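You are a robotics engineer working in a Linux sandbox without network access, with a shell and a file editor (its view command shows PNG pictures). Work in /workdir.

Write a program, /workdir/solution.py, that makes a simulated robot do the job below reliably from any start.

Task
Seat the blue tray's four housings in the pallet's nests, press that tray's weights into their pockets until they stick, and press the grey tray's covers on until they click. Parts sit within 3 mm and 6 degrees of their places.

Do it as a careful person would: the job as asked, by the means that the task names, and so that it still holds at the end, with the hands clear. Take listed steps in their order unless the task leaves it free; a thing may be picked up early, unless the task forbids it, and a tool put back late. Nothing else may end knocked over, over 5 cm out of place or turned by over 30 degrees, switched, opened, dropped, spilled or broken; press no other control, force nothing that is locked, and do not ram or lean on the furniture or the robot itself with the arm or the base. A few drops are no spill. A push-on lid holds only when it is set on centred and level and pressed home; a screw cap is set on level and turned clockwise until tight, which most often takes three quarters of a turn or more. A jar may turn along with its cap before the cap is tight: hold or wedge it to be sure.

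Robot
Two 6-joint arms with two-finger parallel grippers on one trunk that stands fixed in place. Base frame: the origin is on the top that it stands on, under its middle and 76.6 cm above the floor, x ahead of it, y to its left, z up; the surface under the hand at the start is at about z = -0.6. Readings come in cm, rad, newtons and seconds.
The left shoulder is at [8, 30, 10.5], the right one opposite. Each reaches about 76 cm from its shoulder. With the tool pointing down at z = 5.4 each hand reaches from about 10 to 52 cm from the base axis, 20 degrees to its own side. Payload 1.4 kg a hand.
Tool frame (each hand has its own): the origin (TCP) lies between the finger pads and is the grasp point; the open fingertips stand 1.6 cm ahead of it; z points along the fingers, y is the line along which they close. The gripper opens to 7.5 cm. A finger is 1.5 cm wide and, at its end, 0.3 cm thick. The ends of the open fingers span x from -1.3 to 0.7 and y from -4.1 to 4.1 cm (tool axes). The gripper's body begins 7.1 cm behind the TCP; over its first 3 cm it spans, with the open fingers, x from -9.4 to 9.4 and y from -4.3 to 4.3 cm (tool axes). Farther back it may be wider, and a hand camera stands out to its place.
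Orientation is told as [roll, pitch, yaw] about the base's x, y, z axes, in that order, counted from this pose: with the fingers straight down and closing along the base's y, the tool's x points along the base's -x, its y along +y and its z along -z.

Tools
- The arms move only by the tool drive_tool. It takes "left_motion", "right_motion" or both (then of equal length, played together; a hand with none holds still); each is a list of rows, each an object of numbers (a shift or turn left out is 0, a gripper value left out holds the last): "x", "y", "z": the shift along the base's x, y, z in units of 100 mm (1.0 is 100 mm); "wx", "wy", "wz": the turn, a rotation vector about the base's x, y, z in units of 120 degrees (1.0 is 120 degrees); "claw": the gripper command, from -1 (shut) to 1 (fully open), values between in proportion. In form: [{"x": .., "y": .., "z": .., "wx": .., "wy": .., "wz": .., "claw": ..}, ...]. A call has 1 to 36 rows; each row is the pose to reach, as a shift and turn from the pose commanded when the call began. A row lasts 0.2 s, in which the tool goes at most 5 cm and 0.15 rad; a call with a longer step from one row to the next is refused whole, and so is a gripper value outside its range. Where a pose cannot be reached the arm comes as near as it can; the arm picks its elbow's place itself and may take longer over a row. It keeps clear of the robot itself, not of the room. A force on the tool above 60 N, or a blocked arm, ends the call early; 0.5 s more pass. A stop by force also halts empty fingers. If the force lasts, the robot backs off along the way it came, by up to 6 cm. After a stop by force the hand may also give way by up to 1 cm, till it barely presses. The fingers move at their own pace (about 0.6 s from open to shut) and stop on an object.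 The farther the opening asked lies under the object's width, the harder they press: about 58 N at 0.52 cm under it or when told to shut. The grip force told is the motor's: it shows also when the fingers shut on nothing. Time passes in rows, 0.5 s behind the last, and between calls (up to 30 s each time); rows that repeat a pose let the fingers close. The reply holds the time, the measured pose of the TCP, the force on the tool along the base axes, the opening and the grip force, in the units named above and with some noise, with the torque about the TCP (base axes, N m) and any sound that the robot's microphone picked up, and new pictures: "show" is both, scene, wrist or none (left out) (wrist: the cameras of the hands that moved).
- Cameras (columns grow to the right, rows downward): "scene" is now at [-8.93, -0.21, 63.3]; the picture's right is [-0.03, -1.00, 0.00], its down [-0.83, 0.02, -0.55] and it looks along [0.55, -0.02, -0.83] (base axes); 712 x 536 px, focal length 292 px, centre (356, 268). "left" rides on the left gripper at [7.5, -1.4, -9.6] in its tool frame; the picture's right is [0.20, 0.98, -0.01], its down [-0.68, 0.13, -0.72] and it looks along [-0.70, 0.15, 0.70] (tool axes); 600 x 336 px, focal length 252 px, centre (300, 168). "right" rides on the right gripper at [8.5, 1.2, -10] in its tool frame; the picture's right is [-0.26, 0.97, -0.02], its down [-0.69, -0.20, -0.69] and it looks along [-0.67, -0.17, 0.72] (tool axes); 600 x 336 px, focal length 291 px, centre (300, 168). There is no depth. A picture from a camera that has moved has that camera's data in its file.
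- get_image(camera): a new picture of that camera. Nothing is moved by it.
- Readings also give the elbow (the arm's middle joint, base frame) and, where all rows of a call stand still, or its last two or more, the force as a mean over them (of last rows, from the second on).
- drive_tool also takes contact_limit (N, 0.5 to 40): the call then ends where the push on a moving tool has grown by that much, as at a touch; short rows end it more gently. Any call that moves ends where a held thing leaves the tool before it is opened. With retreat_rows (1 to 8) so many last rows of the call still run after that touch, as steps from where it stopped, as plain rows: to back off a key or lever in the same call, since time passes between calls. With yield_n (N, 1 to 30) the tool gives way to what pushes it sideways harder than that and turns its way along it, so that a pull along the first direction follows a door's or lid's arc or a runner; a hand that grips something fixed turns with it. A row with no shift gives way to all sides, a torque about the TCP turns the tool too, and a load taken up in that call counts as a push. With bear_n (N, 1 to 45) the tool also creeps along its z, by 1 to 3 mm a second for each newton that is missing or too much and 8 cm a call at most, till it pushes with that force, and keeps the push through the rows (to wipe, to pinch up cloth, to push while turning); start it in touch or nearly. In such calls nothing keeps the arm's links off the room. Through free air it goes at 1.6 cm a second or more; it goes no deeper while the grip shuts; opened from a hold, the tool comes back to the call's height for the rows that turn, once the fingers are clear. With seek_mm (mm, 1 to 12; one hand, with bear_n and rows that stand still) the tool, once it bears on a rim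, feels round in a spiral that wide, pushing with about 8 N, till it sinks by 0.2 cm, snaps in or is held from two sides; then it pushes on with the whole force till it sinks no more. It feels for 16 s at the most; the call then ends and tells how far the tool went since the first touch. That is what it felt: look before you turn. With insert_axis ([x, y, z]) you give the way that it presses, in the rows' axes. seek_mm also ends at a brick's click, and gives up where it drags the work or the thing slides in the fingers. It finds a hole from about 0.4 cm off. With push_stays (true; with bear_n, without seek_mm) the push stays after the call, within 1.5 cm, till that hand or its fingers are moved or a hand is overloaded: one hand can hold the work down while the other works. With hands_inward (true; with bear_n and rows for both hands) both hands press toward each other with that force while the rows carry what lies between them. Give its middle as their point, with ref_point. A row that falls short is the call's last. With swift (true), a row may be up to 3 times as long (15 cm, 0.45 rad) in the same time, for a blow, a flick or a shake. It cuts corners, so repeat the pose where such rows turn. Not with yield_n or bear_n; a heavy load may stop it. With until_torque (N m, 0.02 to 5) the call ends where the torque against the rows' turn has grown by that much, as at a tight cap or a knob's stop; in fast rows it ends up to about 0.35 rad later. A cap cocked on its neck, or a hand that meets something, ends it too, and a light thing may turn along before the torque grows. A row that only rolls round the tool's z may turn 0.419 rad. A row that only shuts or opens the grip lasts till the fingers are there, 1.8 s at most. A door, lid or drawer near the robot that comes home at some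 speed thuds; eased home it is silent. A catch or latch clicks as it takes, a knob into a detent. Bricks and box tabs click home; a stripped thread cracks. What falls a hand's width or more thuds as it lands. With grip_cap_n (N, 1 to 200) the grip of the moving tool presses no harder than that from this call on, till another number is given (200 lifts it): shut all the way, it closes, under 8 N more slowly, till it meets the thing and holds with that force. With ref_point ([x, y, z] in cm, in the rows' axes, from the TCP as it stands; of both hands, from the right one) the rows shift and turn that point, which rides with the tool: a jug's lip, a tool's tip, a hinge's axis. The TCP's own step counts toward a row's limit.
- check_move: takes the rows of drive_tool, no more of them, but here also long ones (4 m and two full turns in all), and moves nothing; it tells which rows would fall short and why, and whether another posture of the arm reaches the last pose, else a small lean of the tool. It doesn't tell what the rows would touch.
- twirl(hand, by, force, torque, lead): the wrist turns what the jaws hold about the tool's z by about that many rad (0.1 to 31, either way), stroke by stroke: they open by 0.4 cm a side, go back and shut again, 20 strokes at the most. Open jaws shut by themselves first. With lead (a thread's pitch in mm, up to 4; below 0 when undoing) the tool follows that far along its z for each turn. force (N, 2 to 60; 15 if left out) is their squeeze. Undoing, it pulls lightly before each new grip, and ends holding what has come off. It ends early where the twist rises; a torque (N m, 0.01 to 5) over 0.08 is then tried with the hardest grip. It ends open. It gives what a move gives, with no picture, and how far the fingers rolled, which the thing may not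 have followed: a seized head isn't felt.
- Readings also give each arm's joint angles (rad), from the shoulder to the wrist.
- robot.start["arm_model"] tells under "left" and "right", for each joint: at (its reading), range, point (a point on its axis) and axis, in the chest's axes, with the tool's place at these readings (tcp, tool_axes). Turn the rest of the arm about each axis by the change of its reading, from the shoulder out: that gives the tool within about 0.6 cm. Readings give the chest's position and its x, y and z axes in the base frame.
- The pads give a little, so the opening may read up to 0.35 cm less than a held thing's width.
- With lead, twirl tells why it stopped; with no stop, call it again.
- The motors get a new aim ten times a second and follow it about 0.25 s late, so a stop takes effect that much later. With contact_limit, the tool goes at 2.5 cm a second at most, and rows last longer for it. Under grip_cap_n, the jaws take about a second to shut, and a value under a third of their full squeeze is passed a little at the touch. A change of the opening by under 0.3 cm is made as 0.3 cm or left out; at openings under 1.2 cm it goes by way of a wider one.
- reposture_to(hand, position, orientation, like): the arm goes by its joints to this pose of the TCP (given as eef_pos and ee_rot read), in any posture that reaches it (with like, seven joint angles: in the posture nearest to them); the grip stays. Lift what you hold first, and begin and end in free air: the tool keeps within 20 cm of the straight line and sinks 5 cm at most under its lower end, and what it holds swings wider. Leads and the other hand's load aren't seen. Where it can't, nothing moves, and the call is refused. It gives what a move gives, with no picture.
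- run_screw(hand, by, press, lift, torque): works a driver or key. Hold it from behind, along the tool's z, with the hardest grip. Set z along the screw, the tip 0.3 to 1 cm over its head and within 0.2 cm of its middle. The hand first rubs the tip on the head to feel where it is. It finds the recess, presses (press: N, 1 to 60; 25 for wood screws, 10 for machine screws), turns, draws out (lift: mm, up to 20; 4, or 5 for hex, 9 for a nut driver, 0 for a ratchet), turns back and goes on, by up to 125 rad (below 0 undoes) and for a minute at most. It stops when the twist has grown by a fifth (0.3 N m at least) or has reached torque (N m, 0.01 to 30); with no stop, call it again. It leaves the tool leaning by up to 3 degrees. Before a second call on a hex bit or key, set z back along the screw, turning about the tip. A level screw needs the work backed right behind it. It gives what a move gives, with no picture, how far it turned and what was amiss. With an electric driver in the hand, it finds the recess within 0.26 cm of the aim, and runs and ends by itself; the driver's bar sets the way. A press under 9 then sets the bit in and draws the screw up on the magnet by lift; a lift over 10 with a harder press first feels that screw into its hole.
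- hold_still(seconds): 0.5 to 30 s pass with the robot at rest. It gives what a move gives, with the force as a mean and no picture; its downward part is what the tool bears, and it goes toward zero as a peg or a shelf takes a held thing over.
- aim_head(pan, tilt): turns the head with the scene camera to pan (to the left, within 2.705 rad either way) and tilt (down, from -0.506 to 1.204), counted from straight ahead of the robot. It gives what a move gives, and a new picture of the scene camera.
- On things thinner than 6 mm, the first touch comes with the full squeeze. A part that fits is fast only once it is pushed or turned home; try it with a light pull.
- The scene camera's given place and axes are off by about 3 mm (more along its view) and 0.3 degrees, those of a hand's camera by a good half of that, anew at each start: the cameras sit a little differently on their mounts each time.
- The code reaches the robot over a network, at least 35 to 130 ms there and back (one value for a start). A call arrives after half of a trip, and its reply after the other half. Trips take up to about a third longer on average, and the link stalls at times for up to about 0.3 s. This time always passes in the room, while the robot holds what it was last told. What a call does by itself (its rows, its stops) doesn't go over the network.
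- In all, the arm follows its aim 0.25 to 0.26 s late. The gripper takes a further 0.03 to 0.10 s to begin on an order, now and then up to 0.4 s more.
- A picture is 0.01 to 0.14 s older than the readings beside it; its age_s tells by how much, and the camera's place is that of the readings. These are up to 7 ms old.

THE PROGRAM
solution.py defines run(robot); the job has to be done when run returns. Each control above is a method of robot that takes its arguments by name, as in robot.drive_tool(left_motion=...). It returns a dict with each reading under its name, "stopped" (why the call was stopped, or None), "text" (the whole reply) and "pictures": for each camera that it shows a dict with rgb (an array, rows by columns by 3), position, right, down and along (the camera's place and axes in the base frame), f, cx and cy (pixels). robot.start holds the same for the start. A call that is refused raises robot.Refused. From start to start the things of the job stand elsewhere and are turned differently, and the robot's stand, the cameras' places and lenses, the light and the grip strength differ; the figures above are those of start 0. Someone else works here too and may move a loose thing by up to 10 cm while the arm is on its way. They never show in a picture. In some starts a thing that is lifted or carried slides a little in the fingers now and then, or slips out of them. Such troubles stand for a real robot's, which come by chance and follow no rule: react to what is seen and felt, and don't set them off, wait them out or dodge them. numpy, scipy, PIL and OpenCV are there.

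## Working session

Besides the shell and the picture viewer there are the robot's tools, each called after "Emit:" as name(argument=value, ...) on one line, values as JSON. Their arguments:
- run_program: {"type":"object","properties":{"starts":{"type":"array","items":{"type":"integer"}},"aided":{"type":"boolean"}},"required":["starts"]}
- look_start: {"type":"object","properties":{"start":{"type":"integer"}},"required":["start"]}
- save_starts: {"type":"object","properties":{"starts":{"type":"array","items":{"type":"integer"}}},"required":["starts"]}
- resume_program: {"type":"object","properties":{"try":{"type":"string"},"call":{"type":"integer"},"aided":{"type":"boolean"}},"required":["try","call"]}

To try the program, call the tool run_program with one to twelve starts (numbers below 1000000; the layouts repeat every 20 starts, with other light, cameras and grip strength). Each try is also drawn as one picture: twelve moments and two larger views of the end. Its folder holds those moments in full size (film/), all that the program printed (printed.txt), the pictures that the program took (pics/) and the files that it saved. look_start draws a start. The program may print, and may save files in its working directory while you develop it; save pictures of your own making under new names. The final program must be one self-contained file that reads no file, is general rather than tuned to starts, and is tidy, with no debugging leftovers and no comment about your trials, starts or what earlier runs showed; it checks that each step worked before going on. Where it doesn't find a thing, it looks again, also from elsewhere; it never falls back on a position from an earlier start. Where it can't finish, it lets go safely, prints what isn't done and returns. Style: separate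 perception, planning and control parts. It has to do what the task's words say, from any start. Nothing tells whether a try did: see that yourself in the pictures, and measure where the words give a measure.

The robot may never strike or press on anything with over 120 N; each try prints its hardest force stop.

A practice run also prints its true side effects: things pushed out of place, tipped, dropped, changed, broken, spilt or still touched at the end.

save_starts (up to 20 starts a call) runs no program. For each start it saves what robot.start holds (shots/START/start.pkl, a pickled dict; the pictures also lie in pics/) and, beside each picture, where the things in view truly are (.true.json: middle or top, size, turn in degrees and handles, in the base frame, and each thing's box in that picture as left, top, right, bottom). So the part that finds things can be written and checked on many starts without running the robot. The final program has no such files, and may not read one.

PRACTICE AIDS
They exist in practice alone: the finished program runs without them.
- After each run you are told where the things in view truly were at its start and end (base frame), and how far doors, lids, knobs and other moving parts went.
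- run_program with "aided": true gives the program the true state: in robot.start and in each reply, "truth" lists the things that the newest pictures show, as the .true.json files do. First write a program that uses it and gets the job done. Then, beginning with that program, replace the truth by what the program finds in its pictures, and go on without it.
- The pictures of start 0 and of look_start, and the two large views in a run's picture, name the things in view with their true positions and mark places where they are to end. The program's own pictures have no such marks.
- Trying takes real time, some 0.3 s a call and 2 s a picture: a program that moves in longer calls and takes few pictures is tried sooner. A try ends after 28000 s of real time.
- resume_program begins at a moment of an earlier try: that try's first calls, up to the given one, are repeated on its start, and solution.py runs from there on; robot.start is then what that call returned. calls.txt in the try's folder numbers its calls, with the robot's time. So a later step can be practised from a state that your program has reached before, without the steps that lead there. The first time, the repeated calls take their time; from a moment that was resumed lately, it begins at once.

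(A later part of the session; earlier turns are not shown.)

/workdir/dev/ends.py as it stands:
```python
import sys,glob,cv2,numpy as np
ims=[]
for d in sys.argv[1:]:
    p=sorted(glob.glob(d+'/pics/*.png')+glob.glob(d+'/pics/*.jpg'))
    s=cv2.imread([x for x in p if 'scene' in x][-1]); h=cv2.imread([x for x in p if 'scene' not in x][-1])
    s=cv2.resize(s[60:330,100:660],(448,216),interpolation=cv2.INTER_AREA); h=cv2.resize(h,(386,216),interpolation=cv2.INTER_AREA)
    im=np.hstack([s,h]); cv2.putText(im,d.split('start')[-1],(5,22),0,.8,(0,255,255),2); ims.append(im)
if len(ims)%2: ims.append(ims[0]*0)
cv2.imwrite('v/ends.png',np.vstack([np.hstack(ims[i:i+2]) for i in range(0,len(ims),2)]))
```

```bash
cd /workdir && export OMP_NUM_THREADS=1 && ls runs | tail -15 && cmp solution.py /tmp/final_v2.py && python3 dev/ends.py runs/032_start* && cat runs/032_start650017/printed.txt && wc -l src/*.py
```

```text
030_start61
030_start65
031_start65
032_start1376
032_start24695
032_start3319
032_start33303
032_start4438
032_start48210
032_start5511
032_start650017
032_start70033
032_start8154
032_start912
032_start99906
Setback: a weight isn't where it was seen.
Not done: 1 weight(s), 1 cover(s)
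  153 src/a_geometry.py
  195 src/b_shapes.py
  290 src/c_vision.py
  401 src/d_world.py
  297 src/e_planning.py
  480 src/f_control.py
 1816 total
```

```bash
cd /workdir && cat src/f_control.py
```

```text
# =============================================================================
# Control: one arm
# =============================================================================

class Setback(Exception):
    """A step didn't work; the scene has to be looked at anew."""


# Where a hand waits: its bearing from the arm's base in degrees, its distance and its height.
NEAR_BERTH, FAR_BERTH = (60, 26, 13), (85, 37, 13)


class Arm:
    STIFFNESS = np.array([190.0, 190.0, 190.0, 20.0, 20.0, 20.0])      # N m per rad

    def __init__(self, robot, hand, world, planner):
        self.robot, self.hand, self.world, self.planner = robot, hand, world, planner
        self.tool, self.camera = world.tools[hand], world.cameras[hand]
        self.force, self.sounds, self.parked = np.zeros(3), [], None
        self.held_width = 0.0
        self.read(robot.start)
        self.camera.take(robot.start["pictures"][hand])
        self.aim = self.wanted = self.tool.reading
        self.lead = np.zeros(3)

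    def read(self, reply):
        axes = Rotation.from_euler("xyz", reply[f"{self.hand}_ee_rot"]).as_matrix() @ FINGERS_DOWN
        self.tool.read(frame(reply[f"{self.hand}_eef_pos"], axes), reply[f"{self.hand}_opening"])
        self.force = np.array(reply.get(f"{self.hand}_mean force", reply[f"{self.hand}_contact_force"]))
        self.sounds.append(str(reply.get("heard") or ""))

    def drive(self, aims, opening=None):
        """Plays poses as rows. Returns why that ended early, or None."""
        self.parked = None
        for first in range(0, len(aims), 36):
            chunk = np.array(aims[first:first + 36])
            moves = np.c_[(origin(chunk) - origin(self.aim)) / 10, rotvec(chunk @ inv(self.aim)) / (120 * DEG)]
            claw = {} if opening is None else {"claw": float(2 * opening / FULLY_OPEN - 1)}
            rows = [dict(zip(("x", "y", "z", "wx", "wy", "wz"), move.tolist()), **claw) for move in moves]
            came_from = self.tool.reading
            try:
                reply = self.robot.drive_tool(**{f"{self.hand}_motion": rows})
            except self.robot.Refused as refusal:
                raise Setback(f"a move was refused ({refusal})") from refusal
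            self.read(reply)
            hitch = reply["stopped"] or "out of reach" in reply["text"] and "out of reach"
            self.aim = self.tool.reading if hitch else chunk[-1]
            self.check_load(origin(came_from - self.tool.reading))
            if hitch:
                self.lead = np.zeros(3)
                return hitch
        return None

    def take(self, part, grasp, sigmas):
        """Notes that a part is held now, centred between the fingers."""
        tool = self.tool.pose
        off_centre = origin(inv(tool) @ part.pose @ grasp.pose @ frame(FINGERTIP))[1]
        part.put(self.tool, shifted(part.pose, -off_centre * tool[:3, 1]), sigmas)
        self.held_width = self.tool.opening

    def check_load(self, way_back):
        """A part that has left the fingers lies a little way back, as the arm takes a moment to stop."""
        for part in self.world.held_by(self.tool):
            if self.tool.opening < max(0.5 * self.held_width, self.held_width - 0.4):
                part.put(self.world.table, shifted(part.pose, way_back / max(1, norm(way_back) / 4.5)), NUDGED)
                self.world.lose(part)
                raise Setback(f"a {part.shape.name} slipped out of the fingers")

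    def release(self):
        self.grip(max(self.tool.opening + 1.0, 2.2))

    def set_down(self, part):
        """Lowers a held part by touch, wherever the hand is, and lets go."""
        free = max(self.force[2], 0)
        goal = self.tool.pose
        for _ in range(int((part.pose[2, 3] - part.shape.foot - self.world.table.pose[2, 3]) / 0.4) + 2):
            goal = shifted(goal, -0.4 * UP)
            self.steer(goal)
            if self.force[2] > free + 7:
                break
        part.put(self.world.table, level(origin(part.pose), yaw_of(part.pose)), NUDGED)
        self.release()
        self.rise(3)

    def grip(self, opening):
        self.drive([self.aim] * 3, opening)

    def travel(self, goal, opening=None, height=None):
        """Goes over everything to a true pose."""
        height = self.planner.safe_height(self.tool, goal) if height is None else height
        _, *arc, end = self.planner.route(self.tool, goal, height)
        if self.tool.chain.inverse(np.array([*arc[1:], end]))[1].min() < -0.1:
            raise Setback(f"the {self.hand} arm can't get there")
        self.wanted, self.lead = end, np.zeros(3)
        way = in_steps([self.aim, arc[0]], 1.6) + in_steps(arc, 4.5) + in_steps([arc[-1], end], 1.6) + [end]
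        hitch = self.drive(way, opening)
        if hitch and norm(origin(end) - origin(self.tool.reading)) > 1:
            raise Setback(f"the {self.hand} arm didn't arrive ({hitch})")

    def steer(self, goal, opening=None, step=1.0):
        """A short straight move that also makes up for what the last one fell short by."""
        self.lead = np.clip(self.lead + 0.6 * (origin(self.wanted) - origin(self.tool.reading)), -0.45, 0.45)
        self.wanted = within_reach(self.tool.chain, self.tool.reading_for(goal)[None])[0]
        aim = self.tool.chain.swung(self.wanted, self.lead)
        self.drive(in_steps([self.aim, aim], step) + [aim], opening)

    def is_at(self, goal, across, up):
        error = origin(goal) - origin(self.tool.pose)
        return norm(error * FLAT) < across and abs(error[2]) < up

    def settle(self, goal, across, up=0.2):
        for _ in range(7):
            if self.is_at(goal, across, up) or self.force[2] > 14:
                return
            self.steer(goal)

    def rise(self, by, opening=None):
        self.wanted, self.lead = self.tool.reading, np.zeros(3)
        self.steer(shifted(self.tool.pose, by * UP), opening)

    def push(self, forces):
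        """Bears on what the tool touches with one force per row, by aiming each soft joint past its place."""
        chain = self.tool.chain
        joints = chain.inverse(self.wanted)[0]
        torques = np.array(forces) @ chain.forward(joints)[1][:, :3].T / 100
        aims = chain.forward(np.clip(joints + torques / self.STIFFNESS, chain.low + 0.02, chain.high - 0.02))[0]
        return self.drive(in_steps([self.aim, *aims], 1.0))

    def press_home(self, limit=48):
        """Presses straight down, harder and harder, till something snaps. Returns whether it did."""
        self.wanted, self.lead = self.tool.reading, np.zeros(3)
        asked = 0.0
        while not self.snapped() and self.force[2] < limit and asked < 90:
            more = np.clip(0.6 * (limit - self.force[2]), 3, 20 if self.force[2] < 10 else 8)
            if self.push(np.outer(asked + more * np.array([0.5, 1, 1]), -UP)):
                break
            asked += more
        self.push(np.outer([asked / 2, 0], -UP))
        return self.snapped()

    def snapped(self):
        return any("snap" in sound or "click" in sound for sound in self.sounds)

    def look(self, slacks, at_fingers=False):
        """Takes a picture and learns from it. Returns the things seen and those missed."""
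        self.camera.take(self.robot.get_image(camera=self.hand)["pictures"][self.hand])
        if at_fingers:
            self.world.measure_fingers(self.camera)
        return self.world.observe(self.camera, slacks)

    def face(self, place, distance, turn):
        goal = self.planner.viewpoint(self.camera, place, distance, turn)
        self.travel(goal, FULLY_OPEN, max(goal[2, 3], self.planner.safe_height(self.tool, goal)))

    def park(self, berth):
        if self.parked is not berth:
            bearing, distance, height = berth
            bearing *= 1 if self.hand == "left" else -1
            tip = self.tool.chain.points[0] * FLAT + rot(bearing * DEG * UP) @ [distance, 0, height]
            self.travel(tool_pose(tip, bearing), height=height)
            self.parked = berth


# =============================================================================
# Control: the job
# =============================================================================

# How far a part may shift and turn as the fingers close on it, as it is let go, and once it is home.
IN_GRIP = {HOUSING: spread(0.4, 0.5, 6, 5), WEIGHT: spread(0.12, 0.1, 2.5, 2), COVER: spread(0.15, 0.12, 3, 4)}
LET_GO = {HOUSING: spread(0.3, 0.3, 4, 4), WEIGHT: spread(0.1, 0.15, 3, 2), COVER: spread(0.15, 0.15, 2, 2)}
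HOME = {HOUSING: spread(0.04, 0.02, 0.3, 1.3), WEIGHT: spread(0.1, 0.02, 0.3, 2), COVER: spread(0.05, 0.02, 0.3, 0.7)}
# How far work on them may shift the things underneath.
JOLT = {PALLET: spread(0.03, 0, 0, 0.15), HOUSING: spread(0.015, 0, 0, 0.5)}
# How far a part may seem to lie off its seat (see Seat.offset): as it is let go, and after it has snapped in.
SEATED = {HOUSING: (0.25, 0.25, 4.0, 4.5), WEIGHT: (0.22, 0.35, 5.0, 5.0)}
SNAPPED = (0.4, 0.45, 8.0, 8.0)
# How far over its seat a part is lined up, and where, from its seat's middle, a cover is tried in turn.
LINE_UP = {HOUSING: 1.2, WEIGHT: 0.65, COVER: 0.95}
COVER_TRIES = np.concatenate([circle(0, 2), circle(0.2, 3), -circle(0.24, 3), circle(0, 1)])
MOST_MOVES = 45


class Transfer:
    """One arm taking one part to a seat and making it fast there."""

    def __init__(self, arm, part, seat):
        self.arm, self.part, self.seat, self.kind = arm, part, seat, part.kind
        self.world, self.planner = arm.world, arm.planner

    def look(self, slack=NUDGED):
        return self.arm.look({self.part: slack})

    def expect_part(self, where, may_hide=False):
        seen, _ = self.look()
        if not (self.part in seen or may_hide) or self.world.is_mistaken(self.part):
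            self.world.lose(self.part)
            raise Setback(f"a {self.kind.name} isn't {where}")

    def pick(self):
        arm, part = self.arm, self.part
        _, grasp, self.seat = self.planner.best_grasp(arm.tool, part, self.seat)
        clear = self.kind.top - origin(grasp.pose @ frame(FINGERTIP))[2]
        approach = frame((clear + 0.7) * UP) @ grasp.pose
        # A weight gone astray may show from few sides only, so the fingers have to tell whether it is there.
        may_hide = part.astray and self.kind is WEIGHT
        arm.travel(shifted(part.pose @ approach, 2.8 * UP), grasp.opening)
        self.expect_part("where it was seen", may_hide)
        arm.settle(part.pose @ approach, 0.25)
        self.expect_part("where it was seen", may_hide)
        arm.settle(part.pose @ approach, 0.3, 0.3)
        if not self.close_on(grasp):
            self.planner.failed[part].append(part.pose @ grasp.pose)
            arm.rise(clear + 1)
            self.world.lose(part)
            raise Setback(f"the fingers missed a {self.kind.name}")
        self.planner.note_taking(part)
        arm.take(part, grasp, IN_GRIP[self.kind])
        arm.rise(1.5)
        self.look()

    def close_on(self, grasp):
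        """Grips the part; goes higher where the fingers catch what lies beside it, and deeper where they miss it."""
        arm, housings = self.arm, self.world.all(HOUSING)
        in_pocket = self.kind is WEIGHT and any(apart(self.part.pose, housing.pose) < 1.5 for housing in housings)
        lift = 0.14 if in_pocket else 0.0
        for _ in range(3):
            arm.settle(shifted(self.part.pose @ grasp.pose, lift * UP), 0.2, 0.15 if self.kind is HOUSING else 0.06)
            arm.grip(0)
            excess = arm.tool.opening - grasp.width
            if abs(excess) < 0.16:
                return True
            arm.grip(grasp.opening)
            lift += 0.13 * np.sign(excess)
        return False

    def place(self):
        self.bring()
        self.arm.sounds.clear()
        if self.kind is COVER and self.seat.final:
            self.click_on()
            return
        self.lower()
        self.let_go()
        if self.seat.final and (self.seat.offset(self.part) < SEATED[self.kind]).all():
            if self.kind is HOUSING:
                self.part.fast = True
            else:
                self.press_in()

    def over(self, gap, aside=0):
        """The tool pose that holds the part that far over its seat."""
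        return shifted(self.seat.pose, gap * UP + aside) @ inv(self.part.pose) @ self.arm.tool.pose

    def look_at_seat(self):
        seen, missed = self.look()
        if self.part in missed and self.kind is not WEIGHT:
            raise Setback(f"a {self.kind.name} has shifted in the fingers")
        votes = [thing in seen for thing in seen | missed if thing.rides_on(self.world.pallet)]
        if self.seat.final and self.seat.parent not in seen and 2 * sum(votes) < len(votes):
            raise Setback(f"the seat for a {self.kind.name} isn't where it was")

    def bring(self):
        goal = self.over(3.5)
        self.arm.travel(self.planner.outlook(self.arm.camera, goal, self.seat.parent) if self.seat.final else goal)
        self.part.loosen(IN_GRIP[self.kind] / 3)
        self.look_at_seat()

    def lower(self, aside=0):
        """Lines the part up just over its seat, and lowers it till it touches."""
        arm, start = self.arm, LINE_UP[self.kind]
        tolerance, step = (0.2, 0.4) if self.kind is HOUSING or not self.seat.final else (0.07, 0.17)
        arm.travel(self.over(start, aside))
        for _ in range(4):
            arm.settle(self.over(start, aside), tolerance)
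            self.look_at_seat()
            if arm.is_at(self.over(start, aside), 1.5 * tolerance, 0.3):
                break
        free = max(arm.force[2], 0)
        for gap in np.arange(start - step, -0.1, -step):
            arm.steer(self.over(gap, aside))
            if arm.force[2] > free + 6:
                break

    def let_go(self, home=False):
        arm, part, seat = self.arm, self.part, self.seat
        if home or self.kind is HOUSING and seat.final:
            part.put(seat.parent, seat.pose, HOME[self.kind])
        elif part.shape in UPRIGHT:
            fall = seat.pose[:3, 2] * FLAT - (part.shape.foot - WEIGHT.foot) * UP
            part.shape = WEIGHT
            part.put(seat.parent, level(origin(seat.pose) + fall, yaw_of(seat.pose)), NUDGED)
        else:
            aside = (origin(part.pose) - origin(seat.pose)) * FLAT
            part.put(seat.parent, shifted(seat.pose, aside), LET_GO[self.kind])
        arm.release()
        arm.rise(3.0 if self.kind is HOUSING else 1.5)
        self.jolt(1)
        if home:
            self.look()
        else:
            self.expect_part("where it was let go")

    def jolt(self, times):
        """Notes that the things under the seat may have shifted."""
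        for thing in self.world.things:
            if self.seat.final and self.seat.parent.rides_on(thing):
                thing.loosen(times * JOLT[thing.shape])

    def confirm_snap(self):
        if self.arm.snapped() and (self.seat.offset(self.part) < SNAPPED).all():
            self.part.put(self.seat.parent, self.seat.pose, HOME[self.kind], fast=True)

    def click_on(self):
        """Sets a cover on till it sinks past its housing's rim, and presses it home."""
        heights = []
        for aside in COVER_TRIES:
            if heights:
                self.arm.rise(1.5)
                self.jolt(1.5)
                self.bring()
            self.lower(aside)
            heights.append(self.seat.offset(self.part)[1])
            has_sunk = heights[-1] < max(0.28, max(heights) - 0.18)
            if (has_sunk or len(heights) in (2, len(COVER_TRIES))) and self.arm.press_home():
                break
        self.let_go(home=self.arm.snapped())
        self.confirm_snap()

    def press_in(self):
        """Presses on a part that lies in its seat with the shut fingers."""
        arm = self.arm
        goal = self.seat.pose @ self.planner.best_press(arm.tool, self.seat.pose, self.part)
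        arm.steer(shifted(goal, 1.0 * UP), 0)
        arm.settle(shifted(goal, 0.5 * UP), 0.15)
        arm.steer(goal)
        arm.press_home()
        arm.rise(3)
        self.part.loosen(LET_GO[self.kind])
        self.look()
        self.confirm_snap()


class Job:
    def __init__(self, robot):
        self.robot = robot
        self.world = World(robot.start)
        self.planner = Planner(self.world)
        self.arms = {hand: Arm(robot, hand, self.world, self.planner) for hand in self.world.tools}

    def run(self):
        try:
            self.take_stock()
            self.world.measure_leaflet(self.world.cameras["scene"])
            self.planner.leaflet = self.world.leaflet.pose
            for hand in ("right", "left"):
                self.calibrate(hand)
            self.assemble()
        except Setback as trouble:
            print(f"Giving up: {trouble}.")
        for arm in self.arms.values():
            self.stand_down(arm)
        self.report()

    def use(self, hand):
        """Gets the other arm out of a hand's way."""
        for arm in self.arms.values():
            if arm.hand != hand and not arm.parked:
                arm.park(NEAR_BERTH)
        return self.arms[hand]

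    def take_stock(self):
        """Checks everything from above, and searches for what is missing from more and more sides."""
        world, scene = self.world, self.world.cameras["scene"]
        closed = [cover.parent for cover in world.all(COVER)]
        doubted = {thing for thing in world.things if not isinstance(thing.parent, Tool)
                   and (not thing.fast or thing.shape is HOUSING and thing not in closed)}
        for berth in (NEAR_BERTH, FAR_BERTH):
            for arm in self.arms.values():
                arm.park(berth)
            scene.take(self.robot.get_image(camera="scene")["pictures"]["scene"])
            doubted &= world.observe(scene, {})[1]
            for thing in doubted:
                if berth is FAR_BERTH and thing.parent not in doubted and not self.shows_from_near(thing):
                    world.lose(thing)
            world.search(scene)
            for thing, last in list(world.missing.items()):
                if thing.shape in PARTS and last is not None:
                    self.track_down(thing, world.ground(last))
            if not world.missing and not doubted:
                return
        for place in self.planner.places_to_search():
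            if world.missing:
                world.search(self.inspect(place)[0])
        if world.pallet in world.missing:
            raise Setback("the pallet is nowhere to be seen")

    def inspect(self, place, turn=0):
        """Looks at a place with the nearer hand. Returns its camera and the things seen."""
        arm = self.use("left" if place[1] > 0 else "right")
        self.put_down(arm)
        try:
            arm.face(place, 26, turn)
        except Setback as trouble:
            print(f"Setback: {trouble}.")
        return arm.camera, arm.look({})[0]

    def shows_from_near(self, thing):
        return any(thing in self.inspect(origin(thing.pose), turn)[1] for turn in (0, 40))

    def track_down(self, part, last):
        """Looks for a part round its last place, then wherever something most like it shows, then farther out."""
        world, scene = self.world, self.world.cameras["scene"]
        searched = []
        places = [last, *(last - circle(8, 3))]
        while places and len(searched) < 6:
            place = places.pop(0)
            if all(norm(place - other) > 3 for other in searched):
                searched.append(place)
                cameras = itertools.chain((self.inspect(place, turn)[0] for turn in (0, 65, -65)), [scene])
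                places.insert(0, world.track(part, [(each, each.picture, each.pose) for each in cameras], place))
                if part not in world.missing:
                    return
        world.missing[part] = None

    def calibrate(self, hand):
        """Looks at the pallet from a few sides, to learn where an arm's tool and camera truly are."""
        for distance, turn in ((24, 0), (21, 45), (21, -45)):
            arm = self.use(hand)
            arm.face(origin(self.world.pallet.pose), distance, turn)
            seen, _ = arm.look({}, at_fingers=True)
            if self.world.pallet not in seen:
                self.take_stock()

    def assemble(self):
        in_doubt = False
        for _ in range(MOST_MOVES):
            try:
                if in_doubt:
                    self.take_stock()
                    for arm in self.arms.values():
                        self.put_down(arm)
                move = self.planner.next_move()
                if move:
                    hand, part, seat = move
                    transfer = Transfer(self.use(hand), part, seat)
                    transfer.pick()
                    transfer.place()
                elif in_doubt:
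                    return
                in_doubt = not move
            except Setback as trouble:
                print(f"Setback: {trouble}.")
                in_doubt = True

    def put_down(self, arm):
        """Frees a hand that still holds a part."""
        for part in self.world.held_by(arm.tool):
            spot = self.planner.best_spot(arm.tool, part)
            if spot:
                self.use(arm.hand).travel(Transfer(arm, part, spot).over(3.0))
            arm.set_down(part)

    def stand_down(self, arm):
        try:
            self.put_down(arm)
            if not arm.parked:
                arm.park(NEAR_BERTH)
        except Setback as trouble:
            print(f"Setback: {trouble}.")

    def report(self):
        undone = {shape: len(NESTS) - sum(part.fast for part in self.world.all(shape)) for shape in PARTS}
        if any(undone.values()):
            print("Not done:", ", ".join(f"{count} {shape.name}(s)" for shape, count in undone.items() if count))
        else:
            print("All housings are seated, with their weights stuck and their covers clicked on.")


def run(robot):
    Job(robot).run()
```

```bash
cd /workdir && cat src/d_world.py
```

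```text
# =============================================================================
# Perception: where things are, and how the arms' readings err
# =============================================================================

def spread(across, up, tilt, turn):
    """Standard deviations of a pose: two in cm, two in degrees."""
    return np.array([across, across, up, tilt * DEG, tilt * DEG, turn * DEG])


FIT_NOISE = spread(0.015, 0.015, 0.25, 0.15)
CREEP = spread(0.01, 0.002, 0.02, 0.05)
NUDGED = spread(0.5, 0.3, 5, 7)
SHOVED = spread(1.6, 0, 0, 7)
TRACKED = spread(0.25, 0.25, 5, 4)
# The support that a fit needs where a thing is expected, and where it is first found.
SEEN = 0.6
FOUND = {PALLET: 0.7, HOUSING: 0.68, WEIGHT: 0.77, COVER: 0.72}
# The mismatch up to which a part gone astray is recognised.
RECOGNISED = {HOUSING: 0.55, WEIGHT: 0.42, ON_EDGE: 0.33, ON_END: 0.34, COVER: 0.52}
# The middle of what both arms reach.
WORK_AREA = np.array([30.0, 0, 0])


class Belief:
    """One Gaussian over all that is unknown (an iterated Kalman filter)."""

    def __init__(self):
        self.mean, self.covariance = np.zeros(0), np.zeros((0, 0))

    def add(self, sigmas):
        slot = len(self.mean) + np.arange(len(sigmas))
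        self.mean, self.covariance = np.pad(self.mean, (0, len(slot))), np.pad(self.covariance, (0, len(slot)))
        self.loosen(slot, sigmas)
        return slot

    def loosen(self, slot, sigmas):
        self.covariance[slot, slot] += np.square(sigmas)

    def saved(self):
        return self.mean.copy(), self.covariance.copy()

    def restore(self, saved):
        self.mean, self.covariance = map(np.copy, saved)

    def renew(self, slot, sigmas, kept=0.0):
        """Forgets a slot's values, all but a share that is kept."""
        kept = np.broadcast_to(kept, slot.shape)
        self.mean[slot] *= kept
        self.covariance[slot] *= kept[:, None]
        self.covariance[:, slot] *= kept
        self.loosen(slot, sigmas * np.sqrt(1 - kept ** 2))

    def expect(self, model):
        """The pose that a model gives, its slope against the unknowns, and its covariance."""
        poses = model(self.mean + np.eye(len(self.mean) + 1, len(self.mean), -1) * 1e-5)
        slope = untwist(inv(poses[0]) @ poses[1:]).T / 1e-5
        return poses[0], slope, slope @ self.covariance @ slope.T + np.diag(FIT_NOISE ** 2)

    def absorb(self, model, fit):
        before = self.mean
        for _ in range(3):
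            pose, slope, expected = self.expect(model)
            gain = np.linalg.solve(expected, slope @ self.covariance).T
            self.mean = before + gain @ (untwist(inv(pose) @ fit.pose) + slope @ (self.mean - before))
        kept = np.eye(len(before)) - gain @ slope
        self.covariance = (kept @ self.covariance @ kept.T
                           + gain @ (fit.covariance + np.diag(FIT_NOISE ** 2)) @ gain.T)


class Located:
    """Something whose pose follows from the belief."""

    def __init__(self, belief):
        self.belief = belief

    def pose_for(self, values):
        raise NotImplementedError

    @property
    def pose(self):
        return self.pose_for(self.belief.mean)


class Table(Located):
    def __init__(self, belief):
        super().__init__(belief)
        self.slot = belief.add([0.7])

    def pose_for(self, values):
        return frame((values[..., self.slot] - 0.5) * UP)


class Tool(Located):
    """An arm's true tool pose: the read one, put right for offsets, sag and play in the joints."""
    PLAY = np.array([0.002, 0.0015, 0.0015, 0.003, 0.003, 0.003])
    WARP = spread(0.15, 0.1, 0.3, 0.3)          # what else changes with the posture
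    STRETCH = spread(0.8, 0.2, 0.5, 1.0)        # and what comes on top of it as the elbow straightens

    def __init__(self, belief, chain):
        super().__init__(belief)
        self.chain, self.joints, self.reading, self.opening = chain, chain.home, chain.tool, FULLY_OPEN
        self.offset = belief.add([0.01, 0.025, 0.02, 0.06, 0.04, 0.06])
        self.sag = belief.add([1e-5, 2e-4, 4e-4, 1e-3, 7e-4, 1e-4])
        self.base = belief.add([0.4, 0.4, 0.4, 0.006, 0.016, 0.006])
        self.play, self.warp, self.stretch = map(belief.add, (self.PLAY, self.WARP, self.STRETCH))

    def read(self, reading, opening):
        joints = self.chain.inverse(reading)[0]
        self.belief.renew(self.play, self.PLAY, 0.98 * np.exp(-abs(joints - self.joints) / 0.004))
        self.belief.renew(self.warp, self.WARP, np.exp(-(norm(joints - self.joints) / 0.6) ** 2))
        self.joints, self.reading, self.opening = joints, reading, opening

    def loosen(self, sigmas):
        self.belief.loosen(self.warp, sigmas)

    def _bent(self, joints, values, play):
        levers = self.chain.forward(joints)[1][..., 2]
        return self.chain.forward(joints + values[..., self.offset] + values[..., self.sag] * levers + play)[0]

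    def _base(self, values):
        bent_home = self._bent(self.chain.home, values, 0)
        return frame(origin(self.chain.tool)) @ twist(values[..., self.base]) @ frame(-origin(bent_home))

    def _warp(self, values):
        """The correction that holds near the present posture alone."""
        straight = (max(1.35 - self.joints[2], 0) / 0.5) ** 2
        here = origin(self.reading)
        return frame(here) @ twist(values[..., self.warp] + straight * values[..., self.stretch]) @ frame(-here)

    def pose_for(self, values):
        return self._warp(values) @ self._base(values) @ self._bent(self.joints, values, values[..., self.play])

    def joints_for(self, poses):
        """The joint readings that bring the tool to true poses, and their margin to the limits."""
        values = self.belief.mean
        bent, margin = self.chain.inverse(inv(self._warp(values) @ self._base(values)) @ poses)
        joints = unsagged = bent - values[self.offset] - values[self.play]
        for _ in range(2):
            joints = unsagged - values[self.sag] * self.chain.forward(joints)[1][..., 2]
        room = np.minimum(joints - self.chain.low, self.chain.high - joints).min(-1)
        return joints, np.where(margin > -1, room, -1.0)

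    def reading_for(self, pose):
        joints, margin = self.joints_for(pose)
        return self.chain.forward(joints)[0] if margin > -1 else pose @ inv(self.pose) @ self.reading


class Attached(Located):
    """Something that sits on, in or is held by a parent."""

    def __init__(self, belief, parent, anchor, sigmas):
        super().__init__(belief)
        self.parent, self.anchor, self.slot = parent, anchor, belief.add(sigmas)

    def pose_for(self, values):
        own = self.anchor @ twist(values[..., self.slot])
        return self.parent.pose_for(values) @ own if self.parent else own


class Camera(Attached):
    def __init__(self, belief, tool, sigmas):
        super().__init__(belief, tool, np.eye(4), sigmas)
        self.picture = self.first_picture = None

    def take(self, data):
        self.picture = Picture(data)
        self.first_picture = self.first_picture or self.picture
        self.anchor = self.picture.told
        if self.parent:
            self.anchor = inv(self.parent.reading) @ self.anchor

    def mask_gripper(self):
        if self.parent:
            self.picture.block_out(apply(inv(self.pose) @ self.parent.pose, gripper_blocks(self.parent.opening)))

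    def view_of(self, target):
        """The model for a target's pose in this camera's frame."""
        return lambda values: inv(self.pose_for(values)) @ target.pose_for(values)


class Thing(Attached):
    def __init__(self, belief, shape, parent):
        super().__init__(belief, parent, np.eye(4), np.zeros(6))
        self.kind = shape
        self.shape = shape      # as it lies now
        self.fast = False       # seated, stuck or clicked on its parent
        self.strayed = False    # it has been missed where it should have been

    def put(self, parent, pose, sigmas, fast=False):
        self.parent, self.anchor, self.fast = parent, inv(parent.pose) @ pose, fast
        self.belief.renew(self.slot, sigmas)

    def loosen(self, sigmas):
        self.belief.loosen(self.slot, sigmas)

    def rides_on(self, other):
        return self is other or isinstance(self.parent, Thing) and self.parent.rides_on(other)

    @property
    def astray(self):
        return self.strayed and isinstance(self.parent, Table)

    @property
    def slant(self):
        """How far its edge may lie over or under its middle."""
        return self.shape.slices[0][0] * np.sin(tilt_of(self.pose))

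    def outline_for(self, camera):
        return self.shape.outline_for(camera, self.astray)


class World:
    """What the cameras have shown so far."""

    def __init__(self, start):
        self.belief = Belief()
        self.table = Table(self.belief)
        self.tools = {hand: Tool(self.belief, Chain(start, hand)) for hand in ("left", "right")}
        self.cameras = {hand: Camera(self.belief, tool, spread(0.1, 0.2, 0.15, 0.15))
                        for hand, tool in self.tools.items()}
        self.cameras["scene"] = Camera(self.belief, None, spread(0.2, 0.4, 0.3, 0.3))
        self.pallet = Thing(self.belief, PALLET, self.table)
        self.leaflet = Thing(self.belief, None, self.table)
        self.things = []        # those whose place is known; the others are missing, each with its last place
        self.missing = dict.fromkeys([self.pallet] + [Thing(self.belief, shape, self.table)
                                                      for shape in PARTS for _ in NESTS])
        self.first_poses = []

    def ground(self, place):
        return place * FLAT + origin(self.table.pose)

    def all(self, shape):
        return [thing for thing in self.things if thing.shape is shape]

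    def held_by(self, tool):
        return [thing for thing in self.things if thing.parent is tool]

    def lose(self, thing):
        self.things.remove(thing)
        self.missing[thing], thing.shape, thing.fast, thing.strayed = origin(thing.pose), thing.kind, False, True

    def is_mistaken(self, part):
        """Whether what is taken for a part is in fact another one of its kind."""
        return any(norm(origin(part.pose - other.pose)) < 0.4 for other in self.all(part.kind) if other is not part)

    def visible_outline(self, camera, thing, move=np.eye(4)):
        """The stretch of a thing's outline that a camera should show well, after a move of its hand; or None."""
        picture, lens, pose, outline = camera.picture, move @ camera.pose, thing.pose, thing.outline_for(camera)
        eye = origin(inv(pose) @ lens)
        outline = outline[outline.shown_to(eye)]
        points = apply(inv(lens) @ pose, outline.points)
        shown = picture.shows(picture.pixels(points)) & (points[:, 2] > 3) & (unit(eye - outline.points)[:, 2] > 0.4)
        for other in self.things:
            if shown.any():
                into = inv(move @ other.pose if other.parent is camera.parent else other.pose)
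                shown &= ~other.shape.hides(apply(into @ pose, outline.points), origin(into @ lens), other is thing)
        enough = 0.06 if thing.shape is PALLET else 0.3
        return outline[shown] if shown.mean() > enough else None

    def _measure(self, camera, target, outline, slack=np.zeros(6), support=SEEN):
        pose, _, covariance = self.belief.expect(camera.view_of(target))
        covariance = covariance + np.diag(slack ** 2)
        fit = fit_outline(camera.picture, outline, pose, covariance)
        change = untwist(inv(pose) @ fit.pose)
        surprise = change @ np.linalg.solve(covariance, change)
        note(fit, target, len(outline), fit.support, surprise, change, slack.any())  # DEV
        if fit.support < support or surprise > 30:
            return False
        target.loosen(slack)
        self.belief.absorb(camera.view_of(target), fit)
        return True

    def measure(self, camera, thing, **leeway):
        """Looks for a thing at its expected place, give or take a slack, and learns from it if it is there."""
        outline = self.visible_outline(camera, thing)
        return outline is not None and self._measure(camera, thing, outline, **leeway)

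    def measure_leaflet(self, camera):
        self.leaflet.put(self.table, self.pallet.pose @ frame((15.3, 11.5, -PALLET.foot)), spread(1.2, 0.05, 0.2, 2.5))
        self._measure(camera, self.leaflet, LEAFLET, support=0.4)

    def measure_fingers(self, camera):
        return self._measure(camera, camera.parent, open_fingers())

    def observe(self, camera, slacks):
        """Learns from the camera's last picture, allowing some things a slack. Returns those seen and those missed.

        Where many are missed at once, it tries whether a shift of the pallet or of the hand accounts for that.
        """
        def prominence(thing):
            outline = self.visible_outline(camera, thing)
            return len(outline) / norm(origin(thing.pose) - origin(camera.pose)) if outline else 0

        def attempt():
            return [thing for thing in due if not self.measure(camera, thing)], self.belief.saved()

        camera.mask_gripper()
        for thing in self.things:
            thing.loosen(CREEP)
        ranks = {thing: prominence(thing) for thing in self.things}
        due = sorted(filter(ranks.get, ranks), key=lambda thing: (thing.parent is not camera.parent, -ranks[thing]))
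        before = self.belief.saved()
        missed, after = attempt()
        suspects = ((self.pallet, SHOVED, [thing for thing in due if thing.rides_on(self.pallet)]),
                    (camera.parent, 5 * Tool.WARP, [thing for thing in due if thing.parent is not camera.parent]))
        for suspect, sigmas, witnesses in suspects:
            if suspect and sum(thing in missed for thing in witnesses) >= max(2, len(witnesses) / 2):
                self.belief.restore(before)
                suspect.loosen(sigmas)
                outcome = attempt()
                if len(outcome[0]) <= len(missed) - 2:
                    missed, after = outcome
                self.belief.restore(after)
        missed = {thing for thing in missed
                  if not (thing in slacks and self.measure(camera, thing, slack=slacks[thing]))}
        return set(due) - missed, missed

    def grid(self, shape, near, radius):
        """Places round a point, at the height at which a shape rests."""
        steps = np.arange(-radius, radius, 0.3 if shape is WEIGHT else 0.45)
        places = np.stack(np.meshgrid(steps, steps, 0.0), -1).reshape(-1, 3)
        return places[norm(places) < radius] + self.ground(near) + shape.rest * UP

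    def is_taken(self, pose, thing):
        return any(apart(pose, other.pose) < 0.8 * (thing.shape.slices[0][1] + other.shape.slices[0][1])
                   for other in self.things if not other.rides_on(thing))

    def identify(self, camera, thing, poses, sigmas):
        """Takes a missing thing to be at the first of the poses that the last picture bears out."""
        for pose in poses:
            if self.is_taken(pose, thing):
                continue
            before = self.belief.saved()
            thing.put(self.table, pose, sigmas)
            self.things.append(thing)
            if self.measure(camera, thing, support=FOUND[thing.shape]) and not self.is_taken(thing.pose, thing):
                thing.loosen(spread(0.1, 0, 0, 4 if thing.shape is HOUSING else 1))
                self.first_poses.append(thing.pose)
                del self.missing[thing]
                return
            self.things.remove(thing)
            self.belief.restore(before)

    def search_pallet(self, camera):
        clues, last = Clues(camera.picture, camera.pose, PALLET, PALLET.outline), self.missing[self.pallet]
        if last is None:
            places = clues.coloured(self.grid(PALLET, WORK_AREA, 40))
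        else:
            places = self.grid(PALLET, last, 13)
            clues.outline = self.visible_outline(camera, self.pallet) or clues.outline
        self.identify(camera, self.pallet, clues.sweep(places), spread(0.5, 0.05, 0.05, 8))

    def search(self, camera):
        """Searches the last picture for the pallet, and on the trays for the parts that have no last place."""
        if self.pallet in self.missing:
            self.search_pallet(camera)
        for shape in PARTS:
            unseen = [part for part, last in self.missing.items() if part.shape is shape and last is None]
            if unseen and self.pallet in self.things:
                clues = Clues(camera.picture, camera.pose, shape, shape.outline_for(camera))
                places = self.grid(shape, origin(self.pallet.pose), 38 if shape is COVER else 47)
                poses = (pose for pose in clues.sweep(clues.on_tray(clues.coloured(places))) if self.is_new_place(pose))
                for part in unseen:
                    self.identify(camera, part, poses, spread(0.5, 0.05, 0.7, 8))

    def is_new_place(self, pose):
        return all(apart(pose, other) > 2.5 for other in self.first_poses)

    def is_foreign(self, shape, pose):
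        """Whether what looks like a part at a pose is one that lay there, off the trays, from the beginning."""
        scene = self.cameras["scene"]
        outline = shape.outline_for(scene, astray=True)
        before, now = (Clues(picture, scene.pose, shape, outline).mismatch(pose[None], 72, 0.6, 1)[0]
                       for picture in (scene.first_picture, scene.picture))
        print("Setback foreign?", before, now)  # DEV
        return before < min(now + 0.1, 0.4) and self.is_new_place(pose)

    def track(self, part, views, near):
        """Searches views (camera, picture, its pose) for a stray part near a place. Returns its likeliest place."""
        clues = {shape: [Clues(picture, lens, shape, shape.outline_for(camera, astray=True))
                         for camera, picture, lens in views] for shape in STANCES[part.kind]}
        taken = [other.pose for other in self.all(part.kind)]
        for pose, each in itertools.product(taken, itertools.chain(*clues.values())):
            each.discount(apply(pose, part.kind.outline.points))
        for _ in range(3):
            finds = {shape: hunt(clues[shape], self.ground(near), taken) for shape in clues}
            shape = min(finds, key=lambda stance: finds[stance][1] - RECOGNISED[stance])
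            pose, mismatch = finds[shape]
            print("Setback hunt", shape in UPRIGHT and shape.foot, origin(pose), yaw_of(pose) / DEG, tilt_of(pose) / DEG, mismatch)  # DEV
            if mismatch > RECOGNISED[shape]:
                break
            if not self.is_foreign(shape, pose):
                part.shape = shape
                part.put(self.table, pose, TRACKED)
                self.things.append(part)
                del self.missing[part]
                break
            taken.append(pose)
        return self.ground(origin(pose))
```

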